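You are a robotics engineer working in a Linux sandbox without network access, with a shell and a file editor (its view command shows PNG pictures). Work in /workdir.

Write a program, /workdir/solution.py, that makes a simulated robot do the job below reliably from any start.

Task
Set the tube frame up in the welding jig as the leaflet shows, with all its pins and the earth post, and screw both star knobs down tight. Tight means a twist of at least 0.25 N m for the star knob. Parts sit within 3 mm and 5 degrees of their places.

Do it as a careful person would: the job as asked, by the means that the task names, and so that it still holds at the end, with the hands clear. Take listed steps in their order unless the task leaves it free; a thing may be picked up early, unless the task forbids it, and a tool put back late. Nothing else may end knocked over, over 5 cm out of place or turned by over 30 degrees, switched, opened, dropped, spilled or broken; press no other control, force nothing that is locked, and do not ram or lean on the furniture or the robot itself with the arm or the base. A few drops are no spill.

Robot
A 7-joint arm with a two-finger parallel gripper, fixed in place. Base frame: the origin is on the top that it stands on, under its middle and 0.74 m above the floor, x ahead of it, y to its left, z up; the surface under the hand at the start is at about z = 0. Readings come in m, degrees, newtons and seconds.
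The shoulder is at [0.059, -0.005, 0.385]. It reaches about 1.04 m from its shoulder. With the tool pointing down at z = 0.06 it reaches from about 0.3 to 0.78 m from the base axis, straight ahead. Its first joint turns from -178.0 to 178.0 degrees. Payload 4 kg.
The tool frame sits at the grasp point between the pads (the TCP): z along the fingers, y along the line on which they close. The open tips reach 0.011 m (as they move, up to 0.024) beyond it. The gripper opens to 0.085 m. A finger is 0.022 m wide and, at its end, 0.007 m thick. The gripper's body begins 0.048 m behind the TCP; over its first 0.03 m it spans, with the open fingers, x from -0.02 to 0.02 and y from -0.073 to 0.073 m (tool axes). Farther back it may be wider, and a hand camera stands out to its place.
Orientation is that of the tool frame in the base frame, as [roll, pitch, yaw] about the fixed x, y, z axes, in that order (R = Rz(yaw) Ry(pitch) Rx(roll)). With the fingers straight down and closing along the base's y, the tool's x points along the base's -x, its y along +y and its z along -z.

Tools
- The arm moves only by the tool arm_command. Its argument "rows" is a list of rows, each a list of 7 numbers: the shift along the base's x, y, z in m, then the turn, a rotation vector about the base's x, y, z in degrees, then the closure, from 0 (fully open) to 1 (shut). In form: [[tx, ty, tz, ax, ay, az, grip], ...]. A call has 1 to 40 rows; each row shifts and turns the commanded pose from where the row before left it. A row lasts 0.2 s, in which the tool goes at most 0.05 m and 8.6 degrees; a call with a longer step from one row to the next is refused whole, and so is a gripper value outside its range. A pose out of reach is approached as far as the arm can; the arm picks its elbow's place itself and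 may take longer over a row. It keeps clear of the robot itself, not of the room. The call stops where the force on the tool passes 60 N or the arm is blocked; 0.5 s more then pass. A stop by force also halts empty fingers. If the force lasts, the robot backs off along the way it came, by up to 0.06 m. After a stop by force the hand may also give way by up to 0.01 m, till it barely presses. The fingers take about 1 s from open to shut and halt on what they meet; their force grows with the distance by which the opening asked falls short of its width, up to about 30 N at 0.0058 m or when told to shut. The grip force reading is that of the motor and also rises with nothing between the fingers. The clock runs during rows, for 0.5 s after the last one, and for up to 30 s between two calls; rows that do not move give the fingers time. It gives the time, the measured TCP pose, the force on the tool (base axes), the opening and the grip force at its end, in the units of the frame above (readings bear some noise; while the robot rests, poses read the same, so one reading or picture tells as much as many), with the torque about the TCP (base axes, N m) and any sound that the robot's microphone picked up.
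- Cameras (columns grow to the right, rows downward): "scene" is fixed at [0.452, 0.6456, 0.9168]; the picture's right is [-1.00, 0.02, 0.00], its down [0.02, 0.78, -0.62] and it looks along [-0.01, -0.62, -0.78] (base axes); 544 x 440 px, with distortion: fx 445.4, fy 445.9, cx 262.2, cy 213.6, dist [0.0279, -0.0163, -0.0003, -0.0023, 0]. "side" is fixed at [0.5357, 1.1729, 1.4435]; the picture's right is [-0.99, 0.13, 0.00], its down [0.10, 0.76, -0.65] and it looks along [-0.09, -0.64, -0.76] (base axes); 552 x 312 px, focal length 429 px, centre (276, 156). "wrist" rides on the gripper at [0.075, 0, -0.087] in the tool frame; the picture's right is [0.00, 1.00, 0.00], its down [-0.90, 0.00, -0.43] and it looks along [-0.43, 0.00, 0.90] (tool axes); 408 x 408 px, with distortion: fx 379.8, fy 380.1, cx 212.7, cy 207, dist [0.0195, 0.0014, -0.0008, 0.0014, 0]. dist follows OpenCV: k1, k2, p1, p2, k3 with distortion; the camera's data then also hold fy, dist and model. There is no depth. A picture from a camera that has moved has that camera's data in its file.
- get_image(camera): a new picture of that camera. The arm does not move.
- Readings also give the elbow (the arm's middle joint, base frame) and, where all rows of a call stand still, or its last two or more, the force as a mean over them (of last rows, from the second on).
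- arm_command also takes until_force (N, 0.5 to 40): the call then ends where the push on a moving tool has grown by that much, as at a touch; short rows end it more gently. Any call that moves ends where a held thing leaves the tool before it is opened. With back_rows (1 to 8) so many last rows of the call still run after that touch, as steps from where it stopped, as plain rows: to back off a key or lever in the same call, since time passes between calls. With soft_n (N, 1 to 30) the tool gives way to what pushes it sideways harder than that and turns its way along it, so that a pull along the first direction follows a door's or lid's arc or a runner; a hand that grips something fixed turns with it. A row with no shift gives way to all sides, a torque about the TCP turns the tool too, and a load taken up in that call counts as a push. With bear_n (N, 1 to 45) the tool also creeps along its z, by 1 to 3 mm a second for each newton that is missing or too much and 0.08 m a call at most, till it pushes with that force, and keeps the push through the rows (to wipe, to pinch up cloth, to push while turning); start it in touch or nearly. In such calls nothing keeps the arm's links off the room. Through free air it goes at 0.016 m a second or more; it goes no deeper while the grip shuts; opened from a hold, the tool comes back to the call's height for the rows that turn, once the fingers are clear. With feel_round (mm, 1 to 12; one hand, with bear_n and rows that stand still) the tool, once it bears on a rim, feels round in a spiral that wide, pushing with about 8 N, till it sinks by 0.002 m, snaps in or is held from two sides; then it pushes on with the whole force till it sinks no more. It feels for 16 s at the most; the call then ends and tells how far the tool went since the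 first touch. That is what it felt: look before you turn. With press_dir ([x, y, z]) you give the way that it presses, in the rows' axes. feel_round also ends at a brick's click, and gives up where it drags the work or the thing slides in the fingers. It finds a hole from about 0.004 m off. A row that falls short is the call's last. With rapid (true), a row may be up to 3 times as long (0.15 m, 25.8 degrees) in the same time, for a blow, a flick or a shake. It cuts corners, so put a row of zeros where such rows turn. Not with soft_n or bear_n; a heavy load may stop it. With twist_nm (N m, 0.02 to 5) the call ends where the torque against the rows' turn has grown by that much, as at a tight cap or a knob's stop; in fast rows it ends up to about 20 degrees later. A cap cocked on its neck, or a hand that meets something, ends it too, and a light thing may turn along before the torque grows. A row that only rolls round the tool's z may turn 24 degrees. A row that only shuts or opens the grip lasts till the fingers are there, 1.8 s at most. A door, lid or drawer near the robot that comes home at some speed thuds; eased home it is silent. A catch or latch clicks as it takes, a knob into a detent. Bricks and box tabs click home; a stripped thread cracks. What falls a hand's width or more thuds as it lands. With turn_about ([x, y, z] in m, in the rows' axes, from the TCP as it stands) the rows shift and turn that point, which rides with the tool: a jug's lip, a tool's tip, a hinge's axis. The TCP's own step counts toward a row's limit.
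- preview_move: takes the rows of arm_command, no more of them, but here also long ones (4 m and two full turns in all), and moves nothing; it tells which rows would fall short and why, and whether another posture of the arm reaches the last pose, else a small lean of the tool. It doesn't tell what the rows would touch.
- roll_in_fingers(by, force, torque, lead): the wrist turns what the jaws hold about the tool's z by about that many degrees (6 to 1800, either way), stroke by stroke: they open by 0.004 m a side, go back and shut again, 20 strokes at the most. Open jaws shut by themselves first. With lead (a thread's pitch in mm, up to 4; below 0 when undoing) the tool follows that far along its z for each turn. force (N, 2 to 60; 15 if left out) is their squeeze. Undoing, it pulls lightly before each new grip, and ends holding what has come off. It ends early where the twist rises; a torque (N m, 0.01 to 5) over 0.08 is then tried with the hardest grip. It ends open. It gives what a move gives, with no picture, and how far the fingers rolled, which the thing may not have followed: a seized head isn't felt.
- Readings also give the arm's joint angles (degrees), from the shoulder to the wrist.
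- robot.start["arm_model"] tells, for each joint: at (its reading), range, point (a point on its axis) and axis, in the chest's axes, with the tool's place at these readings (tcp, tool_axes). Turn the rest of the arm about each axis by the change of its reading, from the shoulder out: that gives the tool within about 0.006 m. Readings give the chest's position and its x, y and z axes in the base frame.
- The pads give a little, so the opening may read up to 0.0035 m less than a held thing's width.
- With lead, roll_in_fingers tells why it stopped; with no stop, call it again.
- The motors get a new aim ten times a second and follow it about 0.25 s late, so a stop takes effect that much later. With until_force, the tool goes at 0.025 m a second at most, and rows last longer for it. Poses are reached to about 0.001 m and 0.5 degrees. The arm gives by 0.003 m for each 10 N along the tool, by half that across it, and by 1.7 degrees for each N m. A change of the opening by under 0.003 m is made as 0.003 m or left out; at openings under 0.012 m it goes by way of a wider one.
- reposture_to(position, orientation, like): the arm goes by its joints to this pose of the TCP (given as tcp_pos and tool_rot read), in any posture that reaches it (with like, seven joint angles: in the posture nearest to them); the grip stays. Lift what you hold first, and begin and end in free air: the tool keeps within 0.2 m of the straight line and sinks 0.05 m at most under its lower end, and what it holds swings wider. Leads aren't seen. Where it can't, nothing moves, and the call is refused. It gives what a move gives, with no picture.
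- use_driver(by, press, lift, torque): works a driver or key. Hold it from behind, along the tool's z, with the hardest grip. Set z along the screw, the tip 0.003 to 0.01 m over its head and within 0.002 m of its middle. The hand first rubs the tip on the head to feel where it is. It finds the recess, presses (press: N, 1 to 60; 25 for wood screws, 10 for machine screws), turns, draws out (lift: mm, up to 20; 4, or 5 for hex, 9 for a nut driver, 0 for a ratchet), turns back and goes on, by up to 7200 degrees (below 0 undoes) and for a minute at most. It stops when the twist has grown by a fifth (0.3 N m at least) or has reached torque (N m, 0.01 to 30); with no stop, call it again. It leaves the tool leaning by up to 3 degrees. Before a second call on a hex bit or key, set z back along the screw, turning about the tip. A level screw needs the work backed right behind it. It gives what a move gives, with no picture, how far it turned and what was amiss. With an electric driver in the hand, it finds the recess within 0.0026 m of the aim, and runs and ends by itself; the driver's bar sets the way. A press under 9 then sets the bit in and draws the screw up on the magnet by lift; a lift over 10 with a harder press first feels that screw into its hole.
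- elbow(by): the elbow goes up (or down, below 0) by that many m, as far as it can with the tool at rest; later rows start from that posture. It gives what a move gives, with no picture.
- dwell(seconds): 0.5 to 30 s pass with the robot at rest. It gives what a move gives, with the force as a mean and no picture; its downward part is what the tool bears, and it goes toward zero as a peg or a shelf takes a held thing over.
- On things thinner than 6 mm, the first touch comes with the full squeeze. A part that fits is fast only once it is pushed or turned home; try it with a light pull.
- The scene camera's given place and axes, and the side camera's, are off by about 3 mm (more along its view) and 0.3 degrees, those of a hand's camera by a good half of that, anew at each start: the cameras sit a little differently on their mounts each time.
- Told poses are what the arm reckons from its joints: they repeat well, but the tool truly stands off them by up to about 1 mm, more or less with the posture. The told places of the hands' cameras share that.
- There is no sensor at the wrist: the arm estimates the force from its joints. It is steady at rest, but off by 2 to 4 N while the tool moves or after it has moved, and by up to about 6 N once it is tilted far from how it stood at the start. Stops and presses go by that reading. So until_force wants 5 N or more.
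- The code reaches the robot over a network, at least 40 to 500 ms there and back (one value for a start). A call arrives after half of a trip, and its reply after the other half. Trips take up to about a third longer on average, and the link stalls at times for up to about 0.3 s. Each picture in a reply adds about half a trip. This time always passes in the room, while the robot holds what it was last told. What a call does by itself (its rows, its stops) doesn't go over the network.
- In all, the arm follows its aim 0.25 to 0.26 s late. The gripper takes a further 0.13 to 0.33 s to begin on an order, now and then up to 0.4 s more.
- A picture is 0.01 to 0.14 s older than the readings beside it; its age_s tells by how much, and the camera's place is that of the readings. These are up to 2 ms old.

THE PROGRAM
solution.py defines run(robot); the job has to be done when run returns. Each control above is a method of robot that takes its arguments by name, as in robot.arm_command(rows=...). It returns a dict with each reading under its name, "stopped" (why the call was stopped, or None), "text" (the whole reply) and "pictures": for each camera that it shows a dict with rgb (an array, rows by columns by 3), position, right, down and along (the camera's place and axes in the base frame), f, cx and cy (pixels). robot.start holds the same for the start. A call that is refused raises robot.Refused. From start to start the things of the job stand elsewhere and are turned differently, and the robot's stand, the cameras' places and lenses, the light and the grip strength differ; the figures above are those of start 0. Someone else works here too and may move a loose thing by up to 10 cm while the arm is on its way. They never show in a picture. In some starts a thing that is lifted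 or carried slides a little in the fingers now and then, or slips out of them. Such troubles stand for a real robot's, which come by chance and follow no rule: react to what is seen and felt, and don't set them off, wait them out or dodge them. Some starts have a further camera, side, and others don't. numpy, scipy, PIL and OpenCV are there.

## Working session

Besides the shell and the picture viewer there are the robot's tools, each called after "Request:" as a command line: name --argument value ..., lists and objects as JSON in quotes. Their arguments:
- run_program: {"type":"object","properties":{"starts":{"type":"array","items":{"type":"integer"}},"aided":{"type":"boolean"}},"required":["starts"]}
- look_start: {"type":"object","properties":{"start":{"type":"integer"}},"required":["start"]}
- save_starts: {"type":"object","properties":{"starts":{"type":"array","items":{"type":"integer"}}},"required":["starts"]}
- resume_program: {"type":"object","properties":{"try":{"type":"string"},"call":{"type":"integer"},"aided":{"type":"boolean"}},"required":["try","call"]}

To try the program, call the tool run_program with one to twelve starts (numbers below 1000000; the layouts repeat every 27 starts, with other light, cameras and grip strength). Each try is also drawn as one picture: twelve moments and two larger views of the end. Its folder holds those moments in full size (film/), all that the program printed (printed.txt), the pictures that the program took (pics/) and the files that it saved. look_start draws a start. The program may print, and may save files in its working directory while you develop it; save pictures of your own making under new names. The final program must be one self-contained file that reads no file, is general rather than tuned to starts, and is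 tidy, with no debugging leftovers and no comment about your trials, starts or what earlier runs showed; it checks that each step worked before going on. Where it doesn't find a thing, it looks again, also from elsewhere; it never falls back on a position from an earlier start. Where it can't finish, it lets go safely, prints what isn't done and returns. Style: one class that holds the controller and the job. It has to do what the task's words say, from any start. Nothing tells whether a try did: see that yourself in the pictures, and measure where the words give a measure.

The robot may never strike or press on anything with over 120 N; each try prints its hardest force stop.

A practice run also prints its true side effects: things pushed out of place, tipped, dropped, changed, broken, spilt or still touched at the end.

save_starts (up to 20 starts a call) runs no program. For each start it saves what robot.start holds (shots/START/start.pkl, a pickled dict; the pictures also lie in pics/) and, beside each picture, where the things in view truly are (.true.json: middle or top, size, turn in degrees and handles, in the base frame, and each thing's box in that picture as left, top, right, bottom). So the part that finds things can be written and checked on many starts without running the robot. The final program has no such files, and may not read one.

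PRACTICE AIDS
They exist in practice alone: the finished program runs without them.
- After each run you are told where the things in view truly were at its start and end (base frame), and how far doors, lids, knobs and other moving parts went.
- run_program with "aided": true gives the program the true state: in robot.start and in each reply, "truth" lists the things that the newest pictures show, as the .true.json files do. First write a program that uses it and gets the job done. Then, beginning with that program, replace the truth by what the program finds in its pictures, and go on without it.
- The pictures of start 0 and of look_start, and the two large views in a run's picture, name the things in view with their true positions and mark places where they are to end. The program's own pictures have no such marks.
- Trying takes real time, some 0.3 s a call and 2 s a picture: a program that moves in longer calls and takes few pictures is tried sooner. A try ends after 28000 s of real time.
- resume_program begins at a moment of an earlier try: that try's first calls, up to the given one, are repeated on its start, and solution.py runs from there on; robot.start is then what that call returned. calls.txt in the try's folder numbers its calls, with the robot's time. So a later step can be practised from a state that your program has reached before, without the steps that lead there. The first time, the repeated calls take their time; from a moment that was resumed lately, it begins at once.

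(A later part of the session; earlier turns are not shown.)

```bash
cd /workdir && cat src/g_plan.py
```

```text
    # ------------------------------------------------------------------ planning

    def base_of(self, thing):
        """The level frame under the middle of a resting thing."""
        return thing.pose @ invert(self.resting(thing.kind, thing.attitude))

    @staticmethod
    def likewise(kind, attitude):
        """The turns about the vertical after which a resting part is the same to the fingers."""
        if kind in MITRED or attitude in TOPPLED:
            return [0]
        if kind == "knob":
            return np.arange(LOBES) * 360 / LOBES
        return range(0, 360, 15 if kind in PROFILES else 180)

    @staticmethod
    def spins(kind, attitude):
        """The turns about its own axis with which a part may be set down."""
        return range(0, 360, 15) if kind in PROFILES and attitude not in TOPPLED else [0]

    def grip_pose(self, width, low, yaw, tilt):
        """The tool's pose over a part's base; a tilt above 0 raises the camera's side."""
        corner = -np.clip(tilt / 5, -9, 9) * MM
        rise = (0.011 - abs(corner)) * math.sin(math.radians(abs(tilt)))
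        return pose((0, 0, low + rise), yaw, -tilt, 180) @ pose((-corner, 0, -self.tip_reach(width)))

    def grips(self, kind, attitude):
        """Ways to grip a resting part, the liked ones first. A lying one may be taken by its ends."""
        if (kind, attitude) in self.known:
            return self.known[kind, attitude]
        width, places, lows = GRIPS[kind, attitude]
        holds = [(0.25 * ((rank + 1) // 2) + 0.8 * depth, width * MM, place, 0, low, yaw)
                 for rank, place in enumerate(places) for depth, low in enumerate(lows) for yaw in (0, 180)]
        if attitude == "lying" and kind in PROFILES:
            holds += [(1.5 + abs(aside) / 10, PROFILES[kind][-1, 1], 0, aside, 7, yaw)
                      for aside in (0, 5, -5) for yaw in (90, 270)]
        own, found = self.solids(kind, self.resting(kind, attitude)), []
        for (cost, width, place, aside, low, yaw), tilt in itertools.product(holds, TILTS):
            tool = pose((place * MM, aside * MM)) @ self.grip_pose(width, low * MM, yaw, tilt)
            body = self.hand_balls(width + 0.008)
            end_unseen = kind in ("short", "cross") and place * tool[0, 0] <= 0
            cost += (tilt / 22) ** 2 + 0.3 * (tilt != 0) + 0.01 * max(-tilt, 0) + end_unseen
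            if abs(tilt) < 20 or self.clearance(tool, body[body[:, 3] > 0], own, False)[0] > 0:
                found.append(Record(cost=cost, width=width, tool=tool, place=place, yaw=yaw, tilt=tilt))
        self.known[kind, attitude] = sorted(found, key=lambda grip: grip.cost)
        return self.known[kind, attitude]

    def strain(self, *tools):
        """How awkward the arm is at the worst of some tool poses."""
        worst = 0
        for tool in tools:
            key = tool.round(3).tobytes()
            if key not in self.known and worst < np.inf:
                self.known[key] = min(self.easiest(tool)[1], default=np.inf)
            worst = max(worst, self.known.get(key, np.inf))
        return worst

    def way_in(self, tools, costs, width, margins, solids, bound=np.inf, plumb=True):
        """The cheapest of some tool poses that the hand can come to, straight down or along its fingers.

        Returns its cost, its index and the opening that there is room for, or None.
        """
        tools, costs = np.array(tools), np.array(costs, float)
        paths = np.repeat(tools[:, None], 7, 1)
        backs = np.tile(UP, (len(tools), 1)) if plumb else -tools[:, :3, 2]
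        paths[..., :3, 3] += backs[:, None] * HOVER * np.array([0, 0.08, 0.18, 0.3, 0.47, 0.7, 1])[:, None]
        options = np.nonzero(self.in_reach(paths).all(1) & (costs < bound))[0]
        if len(options):
            options = options[self.clearance(tools[options], self.hand_balls(width), []) > 0.001]
        hands, best = [self.hand_balls(width + 2 * margin * MM) for margin in margins], None
        if len(options):
            options = options[self.clearance(tools[options], hands[-1], solids, False) > -0.003]
        for index in options:
            if costs[index] >= bound:
                continue
            cost = costs[index] + self.strain(*paths[index, ::6]) / 2
            for rank, margin in enumerate(margins):
                if cost + 0.3 * rank ** 1.5 < bound:
                    room = self.clearance(paths[index], hands[rank], solids, False).min()
                    total = cost + 0.3 * rank ** 1.5 + 300 * max(0, 0.006 - room)
                    if room > 0.0005 and total < bound:
                        best, bound = Record(cost=total, index=index, opening=width + 2 * margin * MM), total
        return best

    def way_out(self, thing, tool, width):
        """Tool poses that take a gripped part up from where it rests, round any overhang, or None."""
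        rack = [other for other in self.things if thing.racked and other.kind == "rack"]
        solids = self.obstacles([thing] + rack, False)
        balls = np.vstack([self.hand_balls(width), self.load_balls(thing.kind, invert(tool) @ thing.pose)])
        first, back = UP * (SHANK + 0.003 if thing.racked else 0.003), -0.06 * tool[:3, 2]
        outward = bearing(thing.pose[:3, 3] - self.shoulder)
        ways = [[], [first, first + back]]
        ways += [[first + UP * rise, first + UP * rise + heading(outward + side) * length]
                 for length in (0.03, 0.06, 0.09, 0.12) for rise in (0.029, 0.001)
                 for side in (0, 30, -30, 60, -60, 90, -90)]
        for way in ways:
            corners = [UP * 0.003, *way, (way or [UP])[-1] * (1, 1, 0) + UP * HOVER]
            path = [shifted(tool, shift) for a, b in itertools.pairwise(corners)
                    for shift in np.linspace(a, b, 14 // len(corners) + 4)]
            if self.in_reach(path).all():
                room = self.clearance(path, balls, solids, False)
                if room.min() >= min(room[0] - 0.0005, 0.005) and self.strain(path[-1]) < np.inf:
                    return [shifted(tool, shift) for shift in corners[1:]]
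        return None

    def plan_pick(self, thing, grip):
        """The best way to come to a grip on a part and to lift it, or None."""
        key = thing.pose.tobytes(), grip.tool.tobytes()
        if key not in self.picks:
            base, solids = self.base_of(thing), self.obstacles([thing])
            tools = [base @ pose(yaw=turn) @ grip.tool for turn in self.likewise(thing.kind, thing.attitude)]
            pick = self.way_in(tools, [grip.cost] * len(tools), grip.width, (9, 6, 4, 2.5), solids, plumb=False)
            if pick is not None:
                pick.tool = tools[pick.index]
                pick.lift = self.way_out(thing, pick.tool, grip.width)
            self.picks[key] = pick if pick and pick.lift else None
        return self.picks[key]

    def plan_move(self, thing, goals, bound=np.inf, fits=lambda grip: True):
        """The cheapest way to bring a part to one of some goals, given as cost and pose, or None."""
        solids, rest, best = self.obstacles([thing]), self.resting(thing.kind, thing.attitude), None
        extras, frames = [np.array(column) for column in zip(*goals)]
        for grip in filter(fits, self.grips(thing.kind, thing.attitude)):
            if grip.cost >= bound:
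                break
            in_hand = invert(grip.tool) @ rest
            tools = frames @ invert(in_hand)
            if self.clearance(tools, self.hand_balls(grip.width), []).max() <= 0.001:
                continue
            pick = self.plan_pick(thing, grip)
            place = pick and self.way_in(tools, pick.cost + extras, grip.width, (4, 2.5), solids, bound)
            if place:
                bound = place.cost
                best = Record(cost=bound, thing=thing, tool=pick.tool, width=grip.width, opening=pick.opening,
                              lift=pick.lift, in_hand=in_hand, goal=frames[place.index], release=place.opening,
                              seat=None, slide=None)
        return best

    def knob_grip(self, tilt):
        width, _, (low,) = GRIPS["knob", "upright"]
        return self.grip_pose(width * MM, low * MM, 0, tilt)

    def plan_stroke(self, seated):
        """The longest stroke that the arm can turn a seated knob by: first pose, angle, hand's tilt."""
        balls, solids = self.hand_balls(KNOB_GAP + 0.002), self.obstacles()
        outward = bearing(seated[:3, 3] - self.shoulder)
        for (lobes, tilt), middle in itertools.product(((5, 0), (3, 0), (2, -10), (2, -17), (1, -17)), (0, 40, -40)):
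            sweep, grip = lobes * 360 / LOBES, self.knob_grip(tilt)
            knobs = [pose(seated[:3, 3], outward + middle + turn)
                     for turn in np.linspace(sweep / 2, -sweep / 2, 3 * lobes + 1)]
            tools = [knob @ grip for knob in knobs]
            reached = self.strain(*tools, shifted(tools[0], UP * HOVER)) < np.inf
            if reached and self.clearance(tools, balls, solids).min() > 0.003:
                return knobs[0], sweep, tilt
        raise Setback("there is no room to turn it")

    def plan_seating(self, thing, seat, bound=np.inf):
        """A way to bring a part straight to its seat. A pin may be let go a little above it."""
        if thing.attitude != "upright":
            return None
        seated, sweep = self.jig.pose @ seat.pose, None
        if thing.kind == "knob":
            first, sweep, tilt = self.plan_stroke(seated)
            plan = self.plan_move(thing, [(0, first)], bound, lambda grip: (grip.yaw, grip.tilt) == (0, tilt))
        elif thing.kind in PROFILES:
            plan = self.plan_move(thing, [(0.4 * drop, shifted(seated @ pose(yaw=turn), UP * drop * MM))
                                          for drop in (0, 3, 6, 9) for turn in range(0, 360, 15)], bound)
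        else:
            goals = [(0, seated @ pose(yaw=turn)) for turn in self.likewise(thing.kind, "upright")]
            plan = self.plan_move(thing, goals, bound, lambda grip: thing.kind != "bar" or grip.place == 0)
        if plan is not None:
            plan.seat, plan.attitude, plan.sweep = seat, "upright", sweep
        return plan

    def free_spots(self, thing, attitude):
        """The part as it might rest at clear, handy spots of the table, the best first."""
        cells = self.grid(self.jig.pose, (-0.9, -0.7), (0.9, 0.7), 0.03, self.level).reshape(-1, 3)
        reach = norm((cells - self.shoulder)[:, :2])
        cells = cells[self.on_table(cells, 0.07) & (reach > 0.3) & (reach < 0.66)]
        solids, skin = self.obstacles([thing]), self.skin(thing.kind)
        rest = self.resting(thing.kind, attitude)
        found = []
        for turn in (0, 45, -45, 90, -90, 180) if attitude in TOPPLED or thing.kind in BLOCKS else (0,):
            frames = np.array([pose(cell, bearing(cell - self.shoulder) + 180 + turn) @ rest for cell in cells])
            balls = np.vstack([np.c_[skin[::3], np.zeros(len(skin[::3]))], (*skin.mean(0), 0.05)])
            room = np.min([self.clearance(frames + pose(UP * rise) - np.eye(4), balls, solids, False)
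                           for rise in (0, 0.06)], 0)
            costs = 40 * (0.05 - room) + 3 * norm(cells - thing.pose[:3, 3]) + abs(turn) / 200
            found += [(cost, frame) for cost, frame in zip(costs[room > 0], frames[room > 0])]
        spots = []
        for _, frame in sorted(found, key=lambda entry: entry[0]):
            if sum(norm(frame[:3, 3] - spot.pose[:3, 3]) < 0.09 for spot in spots) < 2 and len(spots) < 14:
                spots.append(new_thing(thing.kind, frame, attitude, thing.doubt))
        return spots

    def plan_shift(self, thing, attitude, seat=None, depth=3):
        """A way to set a part down on the table; with a seat, so that it can be taken on from there."""
        if not any(self.plan_pick(thing, grip) for grip in self.grips(thing.kind, thing.attitude)):
            return None
        for spot in self.free_spots(thing, attitude):
            plan = self.plan_move(thing, [(0, spot.pose @ pose(yaw=turn)) for turn in self.spins(thing.kind, attitude)])
            if plan is None:
                continue
            plan.attitude = attitude
            if seat is None:
                return plan
            known = self.things
            self.things = [spot if other is thing else other for other in known]
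            onward = self.plan_seating(spot, seat) or self.plan_turning(spot, seat, depth - 1)
            self.things = known
            if onward is not None:
                plan.cost += onward.cost + 2
                return plan
        return None

    def plan_turning(self, thing, seat=None, depth=2):
        """A way to bring a part up to a quarter turn nearer to upright."""
        if thing.attitude == "upright" or depth < 1:
            return None
        if thing.kind in BLOCKS:
            return self.plan_tipping(thing)
        return self.plan_shift(thing, "upright" if thing.attitude in TOPPLED else "lying", seat, depth)

    def plan_tipping(self, thing):
        """A way to set a long part on one of its edges, leaning so far that it tips over when let go."""
        half, rest = ATTITUDES[thing.kind][thing.attitude][3] * MM, self.resting(thing.kind, thing.attitude)
        leans = [pose((0, side * half), roll=-side * TIPPING) @ pose((0, -side * half)) @ rest for side in (1, -1)]
        plan = self.plan_move(thing, [(rank / 4, self.base_of(spot) @ pose(yaw=turn) @ lean)
                                      for rank, spot in enumerate(self.free_spots(thing, thing.attitude))
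                                      for lean in leans for turn in (0, 180)] or [(np.inf, thing.pose)])
        if plan is not None:
            plan.attitude = None
        return plan

    def plan_clearing(self, thing):
        """A way to move the nearest loose part that crowds a part."""
        points = carry(thing.pose, self.skin(thing.kind))
        others = [other for other in self.things if other.kind in PARTS and other.seat is None and other is not thing]
        gaps = [self.gaps_to(other, points).min() for other in others]
        plans = (self.plan_shift(others[index], others[index].attitude)
                 for index in np.argsort(gaps) if gaps[index] < 0.045)
        return next(filter(None, plans), None)

    def plan_drag(self, thing):
        """A way to draw a part out of a tight or far place, under the shut finger tips."""
        load, skin = self.load_balls(thing.kind, np.eye(4)), carry(thing.pose, self.skin(thing.kind))
        top = pose(skin[skin[:, 2] > skin[:, 2].max() - 0.003].mean(0))
        solids, slides = self.obstacles([thing], False), []
        beside = [solid for solid in solids if solid[0, 2] < 0.99 or -solid[0, 3] > skin[:, 2].min() + 0.004]
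        for length, side in itertools.product((0.01, 0.02, 0.03, 0.05, 0.08, 0.12), range(0, 360, 15)):
            path = np.array([shifted(thing.pose, shift) for shift in np.linspace(0, heading(side) * length, 6)])
            room = self.clearance(path, load, beside, False)
            ease = np.minimum(room, 0.035) - (norm((path[:, :3, 3] - self.shoulder)[:, :2]) - 0.7).clip(0, None) / 2
            if room.min() > min(room[0] - 0.0005, 0.015) and ease[-1] > ease[0] + 0.005:
                slides.append((ease[-1] - length / 20, heading(side) * length))
        for _, slide in sorted(slides, key=lambda entry: -entry[0])[:12]:
            for tilt, yaw in itertools.product(TILTS[:15], range(0, 360, 30)):
                tool = top @ self.grip_pose(0, 0, yaw + bearing(thing.pose[:, 0]), tilt)
                path = [shifted(tool, slide * share + UP * rise) for share in (0, 0.5, 1) for rise in (0, 0.03, HOVER)]
                if self.clearance(path, self.hand_balls(0), solids).min() > 0.002 and self.strain(*path[::2]) < 6:
                    return Record(cost=0, thing=thing, tool=tool, opening=0.02, lift=[], seat=None, slide=slide)
        return None

    def plan_onward(self, parts, seat):
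        """The best move that brings one of some parts to a seat, or to a better start for that; or None."""
        best = None
        for part in sorted(parts, key=lambda part: norm(part.pose[:3, 3] - self.jig.pose[:3, 3])):
            if best is None or best.cost > 1.5:
                best = self.plan_seating(part, seat, best.cost - 0.2 if best else 12) or best
        for part in parts:
            if best is None or best.cost > 4 and best.seat:
                other = self.plan_turning(part, seat) or self.plan_shift(part, part.attitude, seat)
                if other is not None and (best is None or other.cost < best.cost):
                    best = other
        return best

    def plan(self, seat):
        """The next move: stray parts go back to the table first, the latest of them in the leaflet ahead.

        A long tube has room to go in only while the other tubes are out.
        """
        self.picks, best = {}, None
        for thing in self.things:
            if seat.kind == "long" and thing.kind in ("short", "cross") and thing.seat:
                thing.seat, thing.astray = None, True
        kinds = [other.kind for other in self.seats]
        parts = sorted((thing for thing in self.things if thing.astray), key=lambda thing: -kinds.index(thing.kind))
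        for part in parts:
            best = best or self.plan_turning(part) or self.plan_shift(part, part.attitude)
        if not parts:
            parts = [thing for thing in self.things if thing.kind == seat.kind and thing.seat is None]
            best = self.plan_onward(parts, seat)
        for part in parts:
            best = best or self.plan_clearing(part) or self.plan_drag(part)
        if best is None:
            raise Setback("found no way to grip it" if parts else "it was not found")
        return best
```

```bash
cd /workdir && cat src/d_view.py src/e_fit.py
```

```text
    # ------------------------------------------------------------------ pictures

    @staticmethod
    def told_camera(picture):
        camera = pose(picture["position"])
        axes = np.array([picture["right"], picture["down"], picture["along"]]).T
        camera[:3, :3] = Rotation.from_matrix(axes).as_matrix()
        return camera

    def make_view(self, picture, on_hand):
        """A picture with its camera. A hand camera's view also keeps the tool's pose."""
        view = Record(rgb=np.asarray(picture["rgb"], np.float32), gap=self.gap, slopes=None, classes=None,
                      before=None, things=[],
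                      tool=self.tool if on_hand else None,
                      camera=self.tool @ self.mount if on_hand else self.told_camera(picture),
                      focal=np.array([picture["f"], picture.get("fy", picture["f"])]),
                      centre=np.array([picture["cx"], picture["cy"]]),
                      dist=np.array(picture.get("dist", np.zeros(5)), float))
        view.open = self.finger_mask(view)
        return view

    def snap(self):
        """A new view of the hand camera."""
        return self.make_view(self.robot.get_image(camera="wrist")["pictures"]["wrist"], True)

    @staticmethod
    def project(view, points, camera=None):
        """Pixels of points; those outside the lens's field land far off the picture."""
        local = carry(invert(view.camera if camera is None else camera), points)
        depth = np.maximum(local[..., 2], 1e-4)
        x, y = local[..., 0] / depth, local[..., 1] / depth
        k1, k2, p1, p2, k3 = view.dist
        r2 = np.minimum(x * x + y * y, 1.0)
        swell = 1 + r2 * (k1 + r2 * (k2 + r2 * k3))
        bent = np.stack([x * swell + 2 * p1 * x * y + p2 * (r2 + 2 * x * x),
                         y * swell + p1 * (r2 + 2 * y * y) + 2 * p2 * x * y], -1)
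        return (bent * view.focal + view.centre).clip(-5000, 5000)

    @staticmethod
    def cast(view, pixels, height):
        """Where the rays through pixels meet a level plane."""
        matrix = np.array([[view.focal[0], 0, view.centre[0]], [0, view.focal[1], view.centre[1]],
                           [0, 0, 1]])
        flat = cv2.undistortPoints(np.asarray(pixels, float).reshape(-1, 1, 2), matrix, view.dist)
        rays = np.c_[flat[:, 0], np.ones(len(flat))] @ view.camera[:3, :3].T
        eye = view.camera[:3, 3]
        return eye + rays * ((height - eye[2]) / np.minimum(rays[:, 2], -1e-6))[:, None]

    @staticmethod
    def sample(image, pixels, outside=0.0):
        """An image's values at pixels, given as rows x columns x 2."""
        pixels = pixels.astype(np.float32)
        return cv2.remap(image, pixels[..., 0], pixels[..., 1], cv2.INTER_LINEAR,
                         borderMode=cv2.BORDER_CONSTANT, borderValue=(outside,) * 4)

    @staticmethod
    def grid(frame, low, high, step, height):
        """A level grid of points, rows along a frame's y and columns along its x."""
        x, y = np.meshgrid(np.arange(low[0], high[0], step), np.arange(low[1], high[1], step))
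        points = carry(frame, np.stack([x, y, np.zeros_like(x)], -1))
        points[..., 2] = height
        return points

    def camera_at(self, target, distance, side, slant):
        """The tool pose whose camera looks at a target, slanted from above towards a bearing.

        The camera's bracket points towards that bearing too.
        """
        camera = pose(target, side, slant) @ pose((0, 0, distance), yaw=-90, roll=180)
        return camera @ invert(self.mount)

    @staticmethod
    def hidden(points, eye, solids):
        """Which points a solid hides from an eye."""
        shut = np.zeros(len(points), bool)
        for solid in solids:
            at_eye = (solid[:, :3] @ eye + solid[:, 3])[:, None]
            at_point = solid[:, :3] @ points.T + solid[:, 3:]
            if ((at_eye > 0) & (at_point > 0)).any(0).all():
                continue
            change = at_eye - at_point
            crossing = at_eye / np.where(np.abs(change) < 1e-12, 1e-12, change)
            enters = np.where(change > -1e-12, crossing, 0).max(0).clip(0, None)
            leaves = np.where(change > -1e-12, 1, crossing).min(0).clip(None, 1)
            shut |= enters < leaves
        return shut

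    def finger_boxes(self, gap):
        """The two fingers as boxes in the tool frame, each by its lowest and highest corner."""
        boxes = np.array([((-11, 0, -38), (11, 7.5, 0)), ((-8, 0, -38), (8, 14, -6)),
                          ((-15, 0, -52), (15, 32, -38)), ((-20, -12, -70), (20, 32, -52))])
        boxes = boxes * MM + (0, gap / 2, self.tip_reach(gap))
        return np.sort(np.vstack([boxes, boxes * (1, -1, 1)]), 1)

    def finger_solids(self, view):
        return [self.box(low, high, view.tool) for low, high in self.finger_boxes(view.gap)]

    def finger_mask(self, view):
        """1 where a picture shows the room, 0 where it shows the robot's fingers."""
        mask = np.ones(view.rgb.shape[:2], np.uint8)
        if view.tool is None:
            return mask
        for box in self.finger_boxes(view.gap):
            pixels = self.project(view, carry(view.tool, list(itertools.product(*box.T))))
            cv2.fillConvexPoly(mask, cv2.convexHull(np.round(pixels).astype(np.int32)), 0)
        return cv2.erode(mask, np.ones((9, 9) if self.calibrated else (19, 19)))

    def in_sight(self, view, points, solids=(), masked=True):
        """Which points a view shows."""
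        shape, points = points.shape[:-1], points.reshape(-1, 3)
        pixels = np.round(self.project(view, points)).astype(int)
        seen = ((pixels > 2) & (pixels < np.array(view.open.shape[::-1]) - 3)).all(1)
        if masked:
            seen[seen] = view.open[pixels[seen, 1], pixels[seen, 0]] > 0
        if seen.any():
            seen[seen] = ~self.hidden(points[seen], view.camera[:3, 3], solids)
        return seen.reshape(shape)

    def foresee(self, tool):
        """The view that the open hand would have at a tool pose, without its picture."""
        return Record(**{**vars(self.first_view), "tool": tool, "camera": tool @ self.mount})

    def vantages(self, target, distance, slants=(0, 12, -12, 25, -25), without=(), unlike=()):
        """Tool poses for a look at a target, the handiest first; not from directions used before."""
        options = list(itertools.product(range(0, 360, 20), slants))
        tools = np.array([self.camera_at(target, distance, *option) for option in options])
        fine = self.in_reach(tools)
        if fine.any():
            fine[fine] = self.clearance(tools[fine], self.moving_balls(), self.airspace()) > 0.022
        solids = self.obstacles(without, False)
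        round_it = target + 0.012 * np.array([heading(angle) for angle in range(0, 360, 60)])
        found = []
        for tool, (_, slant) in zip(tools[fine], np.array(options)[fine]):
            eye = (tool @ self.mount)[:3, 3]
            _, costs = self.easiest(tool, self.reading["joint angles"])
            if len(costs):
                cost = costs[0] + 0.12 * abs(slant - slants[0]) + 8 * self.hidden(round_it, eye, solids).mean()
                for other in unlike:
                    apart = math.degrees(norm(unit(eye - target) - unit(other.camera[:3, 3] - target)))
                    cost += 0.3 * max(0, 32 - apart)
                found.append((cost, tool))
        return [tool for _, tool in sorted(found, key=lambda entry: entry[0])]

    def look_from(self, tools):
        """A picture from the first of these tool poses that the arm gets to."""
        for tool in tools[:4]:
            try:
                self.travel(tool)
            except Setback:
                continue
            return self.snap()
        raise Setback("found no place to look from")

    # ------------------------------------------------------------------ the jig and the table

    def spot_jig(self, views):
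        """The jig's rough pose from the pattern of its yellow rings, or None."""
        step = 0.002
        points = self.grid(np.eye(4), (-0.4, -0.9), (0.9, 0.9), step, JIG_SIZE[2])
        flats = [self.sample(view.rgb, self.project(view, points)) for view in views]
        radius = np.hypot(*np.mgrid[-13:14, -13:14]) * step

        def ringed(image):
            ring, round_it, hole = [cv2.filter2D(image, -1, (mask / mask.sum()).astype(np.float32))
                                    for mask in ((radius > 0.0105) & (radius < 0.0165),
                                                 (radius > 0.02) & (radius < 0.025), radius < 0.007)]
            return ring - np.maximum(round_it, hole)

        yellow = np.max([ringed(flat[..., :2].mean(-1) - flat[..., 2]) for flat in flats], 0)
        red = np.max([ringed(flat[..., 0] - flat[..., 1]) for flat in flats], 0)
        peaks = (yellow == cv2.dilate(yellow, np.ones((15, 15)))) & (yellow > 12)
        rings = points[peaks][np.argsort(-yellow[peaks])[:12]]
        pattern = np.c_[np.vstack([OUTER_PINS, INNER_PINS]), np.zeros(8)]
        best, best_score = None, 5.0
        for (a, b), (c, d) in itertools.product(itertools.permutations(rings, 2),
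                                                itertools.combinations(pattern, 2)):
            if abs(norm(b - a) - norm(d - c)) > 0.008 or norm(d - c) < 0.19:
                continue
            jig = pose((a + b) / 2, bearing(b - a) - bearing(d - c)) @ pose(-(c + d) / 2)
            misses = norm(carry(jig, pattern)[:, None] - rings).min(1)
            cell = (carry(jig, [*EARTH_HOLE, 0]) - points[0, 0])[:2] / step
            redness = self.sample(red, cell[None, None])[0, 0]
            score = np.exp(-(misses / 0.006) ** 2).sum() + min(redness, 50) / 100
            if redness > 8 and score > best_score:
                best, best_score = jig, score
        return best

    def find_table(self, views):
        """The table top as a solid, squared to the jig: all that has the colour of the wood round the jig."""
        step, low = 0.005, np.array([-1.1, -0.9])
        points = self.grid(self.jig.pose, low, -low, step, 0.0)
        near = norm(points - self.jig.pose[:3, 3]) < 0.33
        wood = np.zeros(near.shape, np.uint8)
        for view in views:
            tints = self.sample(self.tints(view), self.project(view, points))[..., :2]
            warm = near & (tints[..., 0] < -0.18)
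            if warm.sum() > 400:
                wood |= (np.abs(tints - np.median(tints[warm], 0)) < (0.15, 0.07)).all(-1)
        wood = cv2.morphologyEx(wood, cv2.MORPH_OPEN, np.ones((5, 5)))
        labels = cv2.connectedComponents(cv2.dilate(wood | near, np.ones((17, 17))))[1]
        rows, columns = np.nonzero(near | wood & (labels == labels[near][0]))
        first, last = np.percentile(np.c_[columns, rows], (0.3, 99.7), axis=0) * step + low
        return self.box((*first, -1), (*last, 2), self.jig.pose)

    def on_table(self, points, margin=0.0):
        return (points @ self.table[2:6, :3].T + self.table[2:6, 3]).max(-1) < -margin

    def survey_poses(self, known=(), distance=0.46, slants=(0, 12, -12, 25, -25)):
        """Tool poses from which the hand camera sees what the known views leave of the table."""
        step = 0.02
        cells = self.grid(self.jig.pose, (-1.1, -0.9), (1.1, 0.9), step, 0.025)
        solids = self.furniture()
        wanted = self.on_table(cells, 0.02) & (norm(cells - self.shoulder * (1, 1, 0)) < 1.0)
        covers = self.distance(cells.reshape(1, -1, 3) + UP * 0.01, np.zeros(cells.size // 3), solids)
        wanted &= covers.reshape(wanted.shape) > 0.005

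        def strike(view):
            rays = unit(view.camera[:3, 3] - cells)
            wanted[self.in_sight(view, cells, solids) & (rays[..., 2] > 0.8)] = False

        for view in known:
            strike(view)
        found = []
        disc = cv2.getStructuringElement(cv2.MORPH_ELLIPSE, (19, 19)).astype(np.float32)
        for _ in range(24):
            gain = cv2.filter2D(wanted.astype(np.float32), -1, disc, borderType=cv2.BORDER_CONSTANT)
            if gain.max() < 9:
                break
            near = wanted & (norm(cells - cells.reshape(-1, 3)[np.argmax(gain)]) < 0.19)
            tools = self.vantages(cells[near].mean(0), distance, slants, self.things)
            before = wanted.sum()
            if tools:
                strike(self.foresee(tools[0]))
            if before - wanted.sum() >= 6:
                found.append(tools[:4])
            else:
                wanted &= ~near
        return sorted(found, key=lambda tools: bearing(tools[0][:3, 3] - self.shoulder))


    # ------------------------------------------------------------------ fitting shapes to pictures

    def contours(self, kind, eye, up):
        """Points and tangents of the edges that a thing shows to an eye, all in its own frame."""
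        def loop(points):
            return np.c_[points, unit(np.roll(points, -1, 0) - np.roll(points, 1, 0))]

        def circle(radius, z, centre=(0, 0), spacing=1.5 * MM):
            angles = np.linspace(0, 2 * np.pi, max(16, int(2 * np.pi * radius / spacing)), False)
            return loop(np.c_[np.cos(angles), np.sin(angles), 0 * angles] * radius + (*centre, z))

        def stretch(a, b, spacing=1.5 * MM):
            count = min(40, int(norm(np.subtract(b, a)) / spacing))
            points = np.linspace(a, b, count + 2)[1:-1]
            return np.c_[points, np.tile(unit(np.subtract(b, a)), (count, 1))]

        def ring_of(corners, spacing=1.5 * MM):
            return [stretch(a, b, spacing) for a, b in zip(corners, np.roll(corners, -1, 0))]

        def flanks(radius, low, high):
            if norm(eye[:2]) < 0.3 * abs(eye[2] - high) + radius:
                return []
            feet = [radius * heading(bearing(eye) + side * math.degrees(math.acos(radius / norm(eye[:2]))))
                    for side in (-1, 1)]
            return [stretch(foot + UP * low, foot + UP * high) for foot in feet]

        body = self.solids(kind, np.eye(4), min)
        if kind == "jig":
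            edges = [circle(HOLE_RADIUS, 0, hole, 3 * MM) for hole in HOLES]
            edges += [circle(radius, 0, hole, 3 * MM) for radius in RING_RADII
                      for hole in np.vstack([OUTER_PINS, INNER_PINS, EARTH_HOLE])]
        elif kind == "knob":
            angles = np.linspace(0, 2 * np.pi, 84, False)
            radii = STAR_RADIUS - STAR_DEPTH * (1 - np.cos(angles * LOBES)) / 2
            star = np.c_[np.cos(angles), np.sin(angles), 0 * angles] * radii[:, None]
            (hub, _), (_, low), _, (_, high) = PROFILES[kind]
            edges = [loop(star + UP * low), loop(star + UP * high), circle(hub, 0), circle(hub, low)]
            edges += [circle(BORE_RADIUS, z, spacing=MM) for z in (0, high)] + flanks(hub, 0, low)
            if norm(eye[:2]) > 0.3 * abs(eye[2] - high) + STAR_RADIUS:
                across = np.cross(unit(star - eye * (1, 1, 0)), eye)[:, 2]
                edges += [stretch(tip + UP * low, tip + UP * high) for tip in star[[across.argmin(), across.argmax()]]]
            body = [self.drum(hub, 0, low), self.drum(STAR_RADIUS - STAR_DEPTH / 2, low, high)]
        elif kind in PROFILES:
            edges = [circle(radius, z) for radius, z in PROFILES[kind]]
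            for (radius, low), (other, high) in itertools.pairwise(PROFILES[kind]):
                edges += flanks(radius, low, high) if radius == other else []
        elif kind == "leaflet":
            edges = ring_of(np.c_[np.array([-1, 1, 1, -1]) * EASEL_WIDTH / 2, EASEL[[5, 5, 4, 4]]])
            body = []
        else:
            height, feet, body = BLOCKS[kind][2], np.c_[self.outline(kind), np.zeros(4)], []
            normals = np.array([-UP, (0, 1, 0), UP, (0, -1, 0)])
            top = np.argmax(normals @ up)
            ends = np.array([(a, b, b + UP * height, a + UP * height) for a, b in (feet[[0, 3]], feet[[1, 2]])])
            ends = np.roll(ends, 3 - top, 1)
            edges = ring_of(ends[[0, 1, 1, 0], [0, 0, 3, 3]], 0.6 * MM)
            for side in edges[::2] if kind in TUBES else []:
                side[:, :3] -= normals[top] * TUBE_CORNER
            for face, sign in zip(ends, (-1, 1)) if kind != "rack" else ():
                if sign * unit(np.cross(face[1] - face[0], face[3] - face[0])) @ unit(eye - face[1]) > 0.1:
                    edges += ring_of(face)[:3]
                    if kind in TUBES:
                        edges += ring_of(face + (face.mean(0) - face) * 2 * TUBE_WALL / height)
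            holes = {"bar": [(0, 0)], "rack": RACK_HOLES}.get(kind, []) if top % 2 == 0 else []
            radius = BORE_RADIUS if kind == "bar" else HOLE_RADIUS
            edges += [circle(radius, height * top / 2, hole, MM) for hole in holes]
        edges = np.vstack(edges)
        edges = edges[~self.hidden(edges[:, :3], eye, [solid + (0, 0, 0, 0.5 * MM) for solid in body])]
        return edges[:, :3], edges[:, 3:]

    def shown_edges(self, view, kind, frame, solids=(), held=False):
        """A thing's edge points that a view shows, in its own frame, and their normals in the picture."""
        points, tangents = self.contours(kind, carry(invert(frame), view.camera[:3, 3]), frame[2, :3])
        if held:
            seen = self.in_sight(view, carry(frame, points), self.finger_solids(view), masked=False)
        else:
            seen = self.in_sight(view, carry(frame, points), solids)
        points, tangents = points[seen], tangents[seen]
        along = unit(self.project(view, carry(frame, points + 1e-4 * tangents))
                     - self.project(view, carry(frame, points)))
        return points, along[:, ::-1] * (1, -1)

    def edge_strength(self, view, pixels, normals):
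        """How strongly the colour changes across edges, at pixels given as edges x trials x 2."""
        if view.slopes is None:
            smooth = cv2.GaussianBlur(view.rgb, (0, 0), 0.7)
            view.slopes = [cv2.Scharr(smooth, -1, *way, scale=1 / 32) for way in ((1, 0), (0, 1))]
        by_x, by_y = [self.sample(slope, pixels) for slope in view.slopes]
        x, y = normals.T[:, :, None, None]
        return (norm(by_x * x + by_y * y) - 0.7 * norm(by_y * x - by_x * y)).clip(0, None)

    def likeness(self, kind, frames, views, solids=(), held=False, like=None):
        """For some poses much like one, the share of a thing's edges that the views bear out."""
        frames = np.asarray(frames).reshape(-1, 4, 4)
        total, count = np.zeros(len(frames)), 0
        for view in views:
            points, normals = self.shown_edges(view, kind, frames[0] if like is None else like, solids, held)
            if len(points):
                strength = self.edge_strength(view, self.project(view, placed(frames, points).swapaxes(0, 1)), normals)
                total += (strength / (strength + 8)).sum(0)
                count += len(points)
        return total / (count + 10)

    def edge_equations(self, view, kind, frame, reach, solids=(), held=False):
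        """Normal equations for the twist that lays a thing's edges on those in a picture."""
        points, normals = self.shown_edges(view, kind, frame, solids, held)
        if len(points) < 8:
            return np.zeros((6, 6)), np.zeros(6)
        pixels = self.project(view, carry(frame, points))
        offsets = np.arange(-2 * reach - 1, 2 * reach + 1.01, 0.5)
        trials = pixels[:, None] + offsets[:, None] * normals[:, None]
        strength = self.edge_strength(view, trials, normals)
        strength = cv2.GaussianBlur(strength, (5, 1), 1.0)
        left, middle, right = strength[:, :-2], strength[:, 1:-1], strength[:, 2:]
        merit = (middle >= left) * (middle > right) * middle / (middle + 12)
        rows, best = np.arange(len(points)), np.argmax(merit * np.exp(-(offsets[1:-1] / reach) ** 2 / 2), 1)
        left, middle, right = left[rows, best], middle[rows, best], right[rows, best]
        misses = offsets[best + 1] + 0.25 * (right - left) / np.maximum(2 * middle - left - right, 1e-3)
        weights = (merit[rows, best] > 0) * middle ** 2 / (middle ** 2 + 36) / (1 + (misses / (0.6 * reach)) ** 2) ** 2
        misses = np.where(weights > 0, misses, 0)
        slopes = np.array([((self.project(view, carry(frame @ twisted(step), points)) - pixels) * normals).sum(1)
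                           for step in np.eye(6) * 1e-5]) * 1e5
        return (slopes * weights) @ slopes.T, (slopes * weights) @ misses

    def fit(self, kind, frame, views, loose, solids=(), held=False, reaches=(3, 2, 1.5, 1, 1), expected=None):
        """The pose near a given one, within a leeway of the expected one, that fits the views best."""
        start = frame if expected is None else expected
        for reach in reaches:
            matrix, vector = loose, -loose @ twist_of(invert(start) @ frame)
            for view in views:
                more = self.edge_equations(view, kind, frame, reach, solids, held)
                matrix, vector = matrix + more[0], vector + more[1]
            frame = frame @ twisted(np.linalg.solve(matrix, vector))
        return frame

    def best_shift(self, kind, frame, views, spans, step, solids=()):
        """The level shift of a pose, along and across its x, at which the views bear out most edges."""
        along, across = [np.arange(-round(span / step), round(span / step) + 1) * step for span in spans]
        level = pose(yaw=bearing(frame[:, 0]))
        frames = [shifted(frame, carry(level, (x, y, 0))) for x in along for y in across]
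        return frames[int(np.argmax(self.likeness(kind, frames, views, solids, like=frame)))]

    def agreement(self, frames, points, views, images):
        """For some poses, the mean of the views' images over a thing's points, summed over the views."""
        moved = placed(frames, points)
        return sum(self.sample(image, self.project(view, moved)).mean(1) for view, image in zip(views, images))

    def climb(self, merit, frames, spread, keep=12):
        """Poses, the best first, found by scattering ever more closely round those of most merit."""
        spread = np.r_[np.multiply(spread[:3], MM), np.radians(spread[3:])]
        for scale in 0.65 ** np.arange(8):
            twists = self.dice.normal(size=(keep, 40, 6)) * spread * scale
            twists[:, 0] = 0
            frames = (frames[np.argsort(-merit(frames))[:keep], None] @ twisted(twists)).reshape(-1, 4, 4)
        return frames[np.argsort(-merit(frames))]

    def calibrate(self, views):
        """Finds the jig's pose and how the hand camera sits on its mount, from views of the holes."""
        for _ in range(3):
            matrix = block_diag(leeway(20, 20, 0.3, 0, 0, 5), leeway(2, 2, 4, 0.3, 0.3, 0.3))
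            vector = -matrix @ np.r_[UP * (self.jig.pose[2, 3] - JIG_SIZE[2]), np.zeros(3),
                                     twist_of(invert(self.told_mount) @ self.mount)]
            for view in views:
                if len(self.shown_edges(view, "jig", self.jig.pose)[0]) < 200:
                    continue
                seen = self.best_shift("jig", self.jig.pose, [view], (0.008, 0.008), 0.001)
                seen = self.fit("jig", seen, [view], leeway(5, 5, 5, 1, 1, 1), reaches=(2, 1.5, 1, 1))
                sureness = self.edge_equations(view, "jig", seen, 1)[0] + np.eye(6)
                arm = leeway(0.4, 0.4, 0.4, 0.05, 0.05, 0.05, invert(self.jig.pose) @ view.tool)
                spread = np.linalg.inv(sureness) + np.linalg.inv(arm)
                effect = np.c_[np.eye(6), -adjoint(invert(self.jig.pose) @ view.camera)]
                weighed = effect.T @ np.linalg.inv(spread)
                matrix += weighed @ effect
                vector += weighed @ twist_of(invert(self.jig.pose) @ seen)
            change = np.linalg.solve(matrix, vector)
            self.jig.pose = self.jig.pose @ twisted(change[:6])
            self.mount = self.mount @ twisted(change[6:])
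            for view in views:
                view.camera = view.tool @ self.mount
        self.level = self.jig.pose[2, 3] - JIG_SIZE[2]
        self.calibrated = True
        for view in views:
            view.open = self.finger_mask(view)
```

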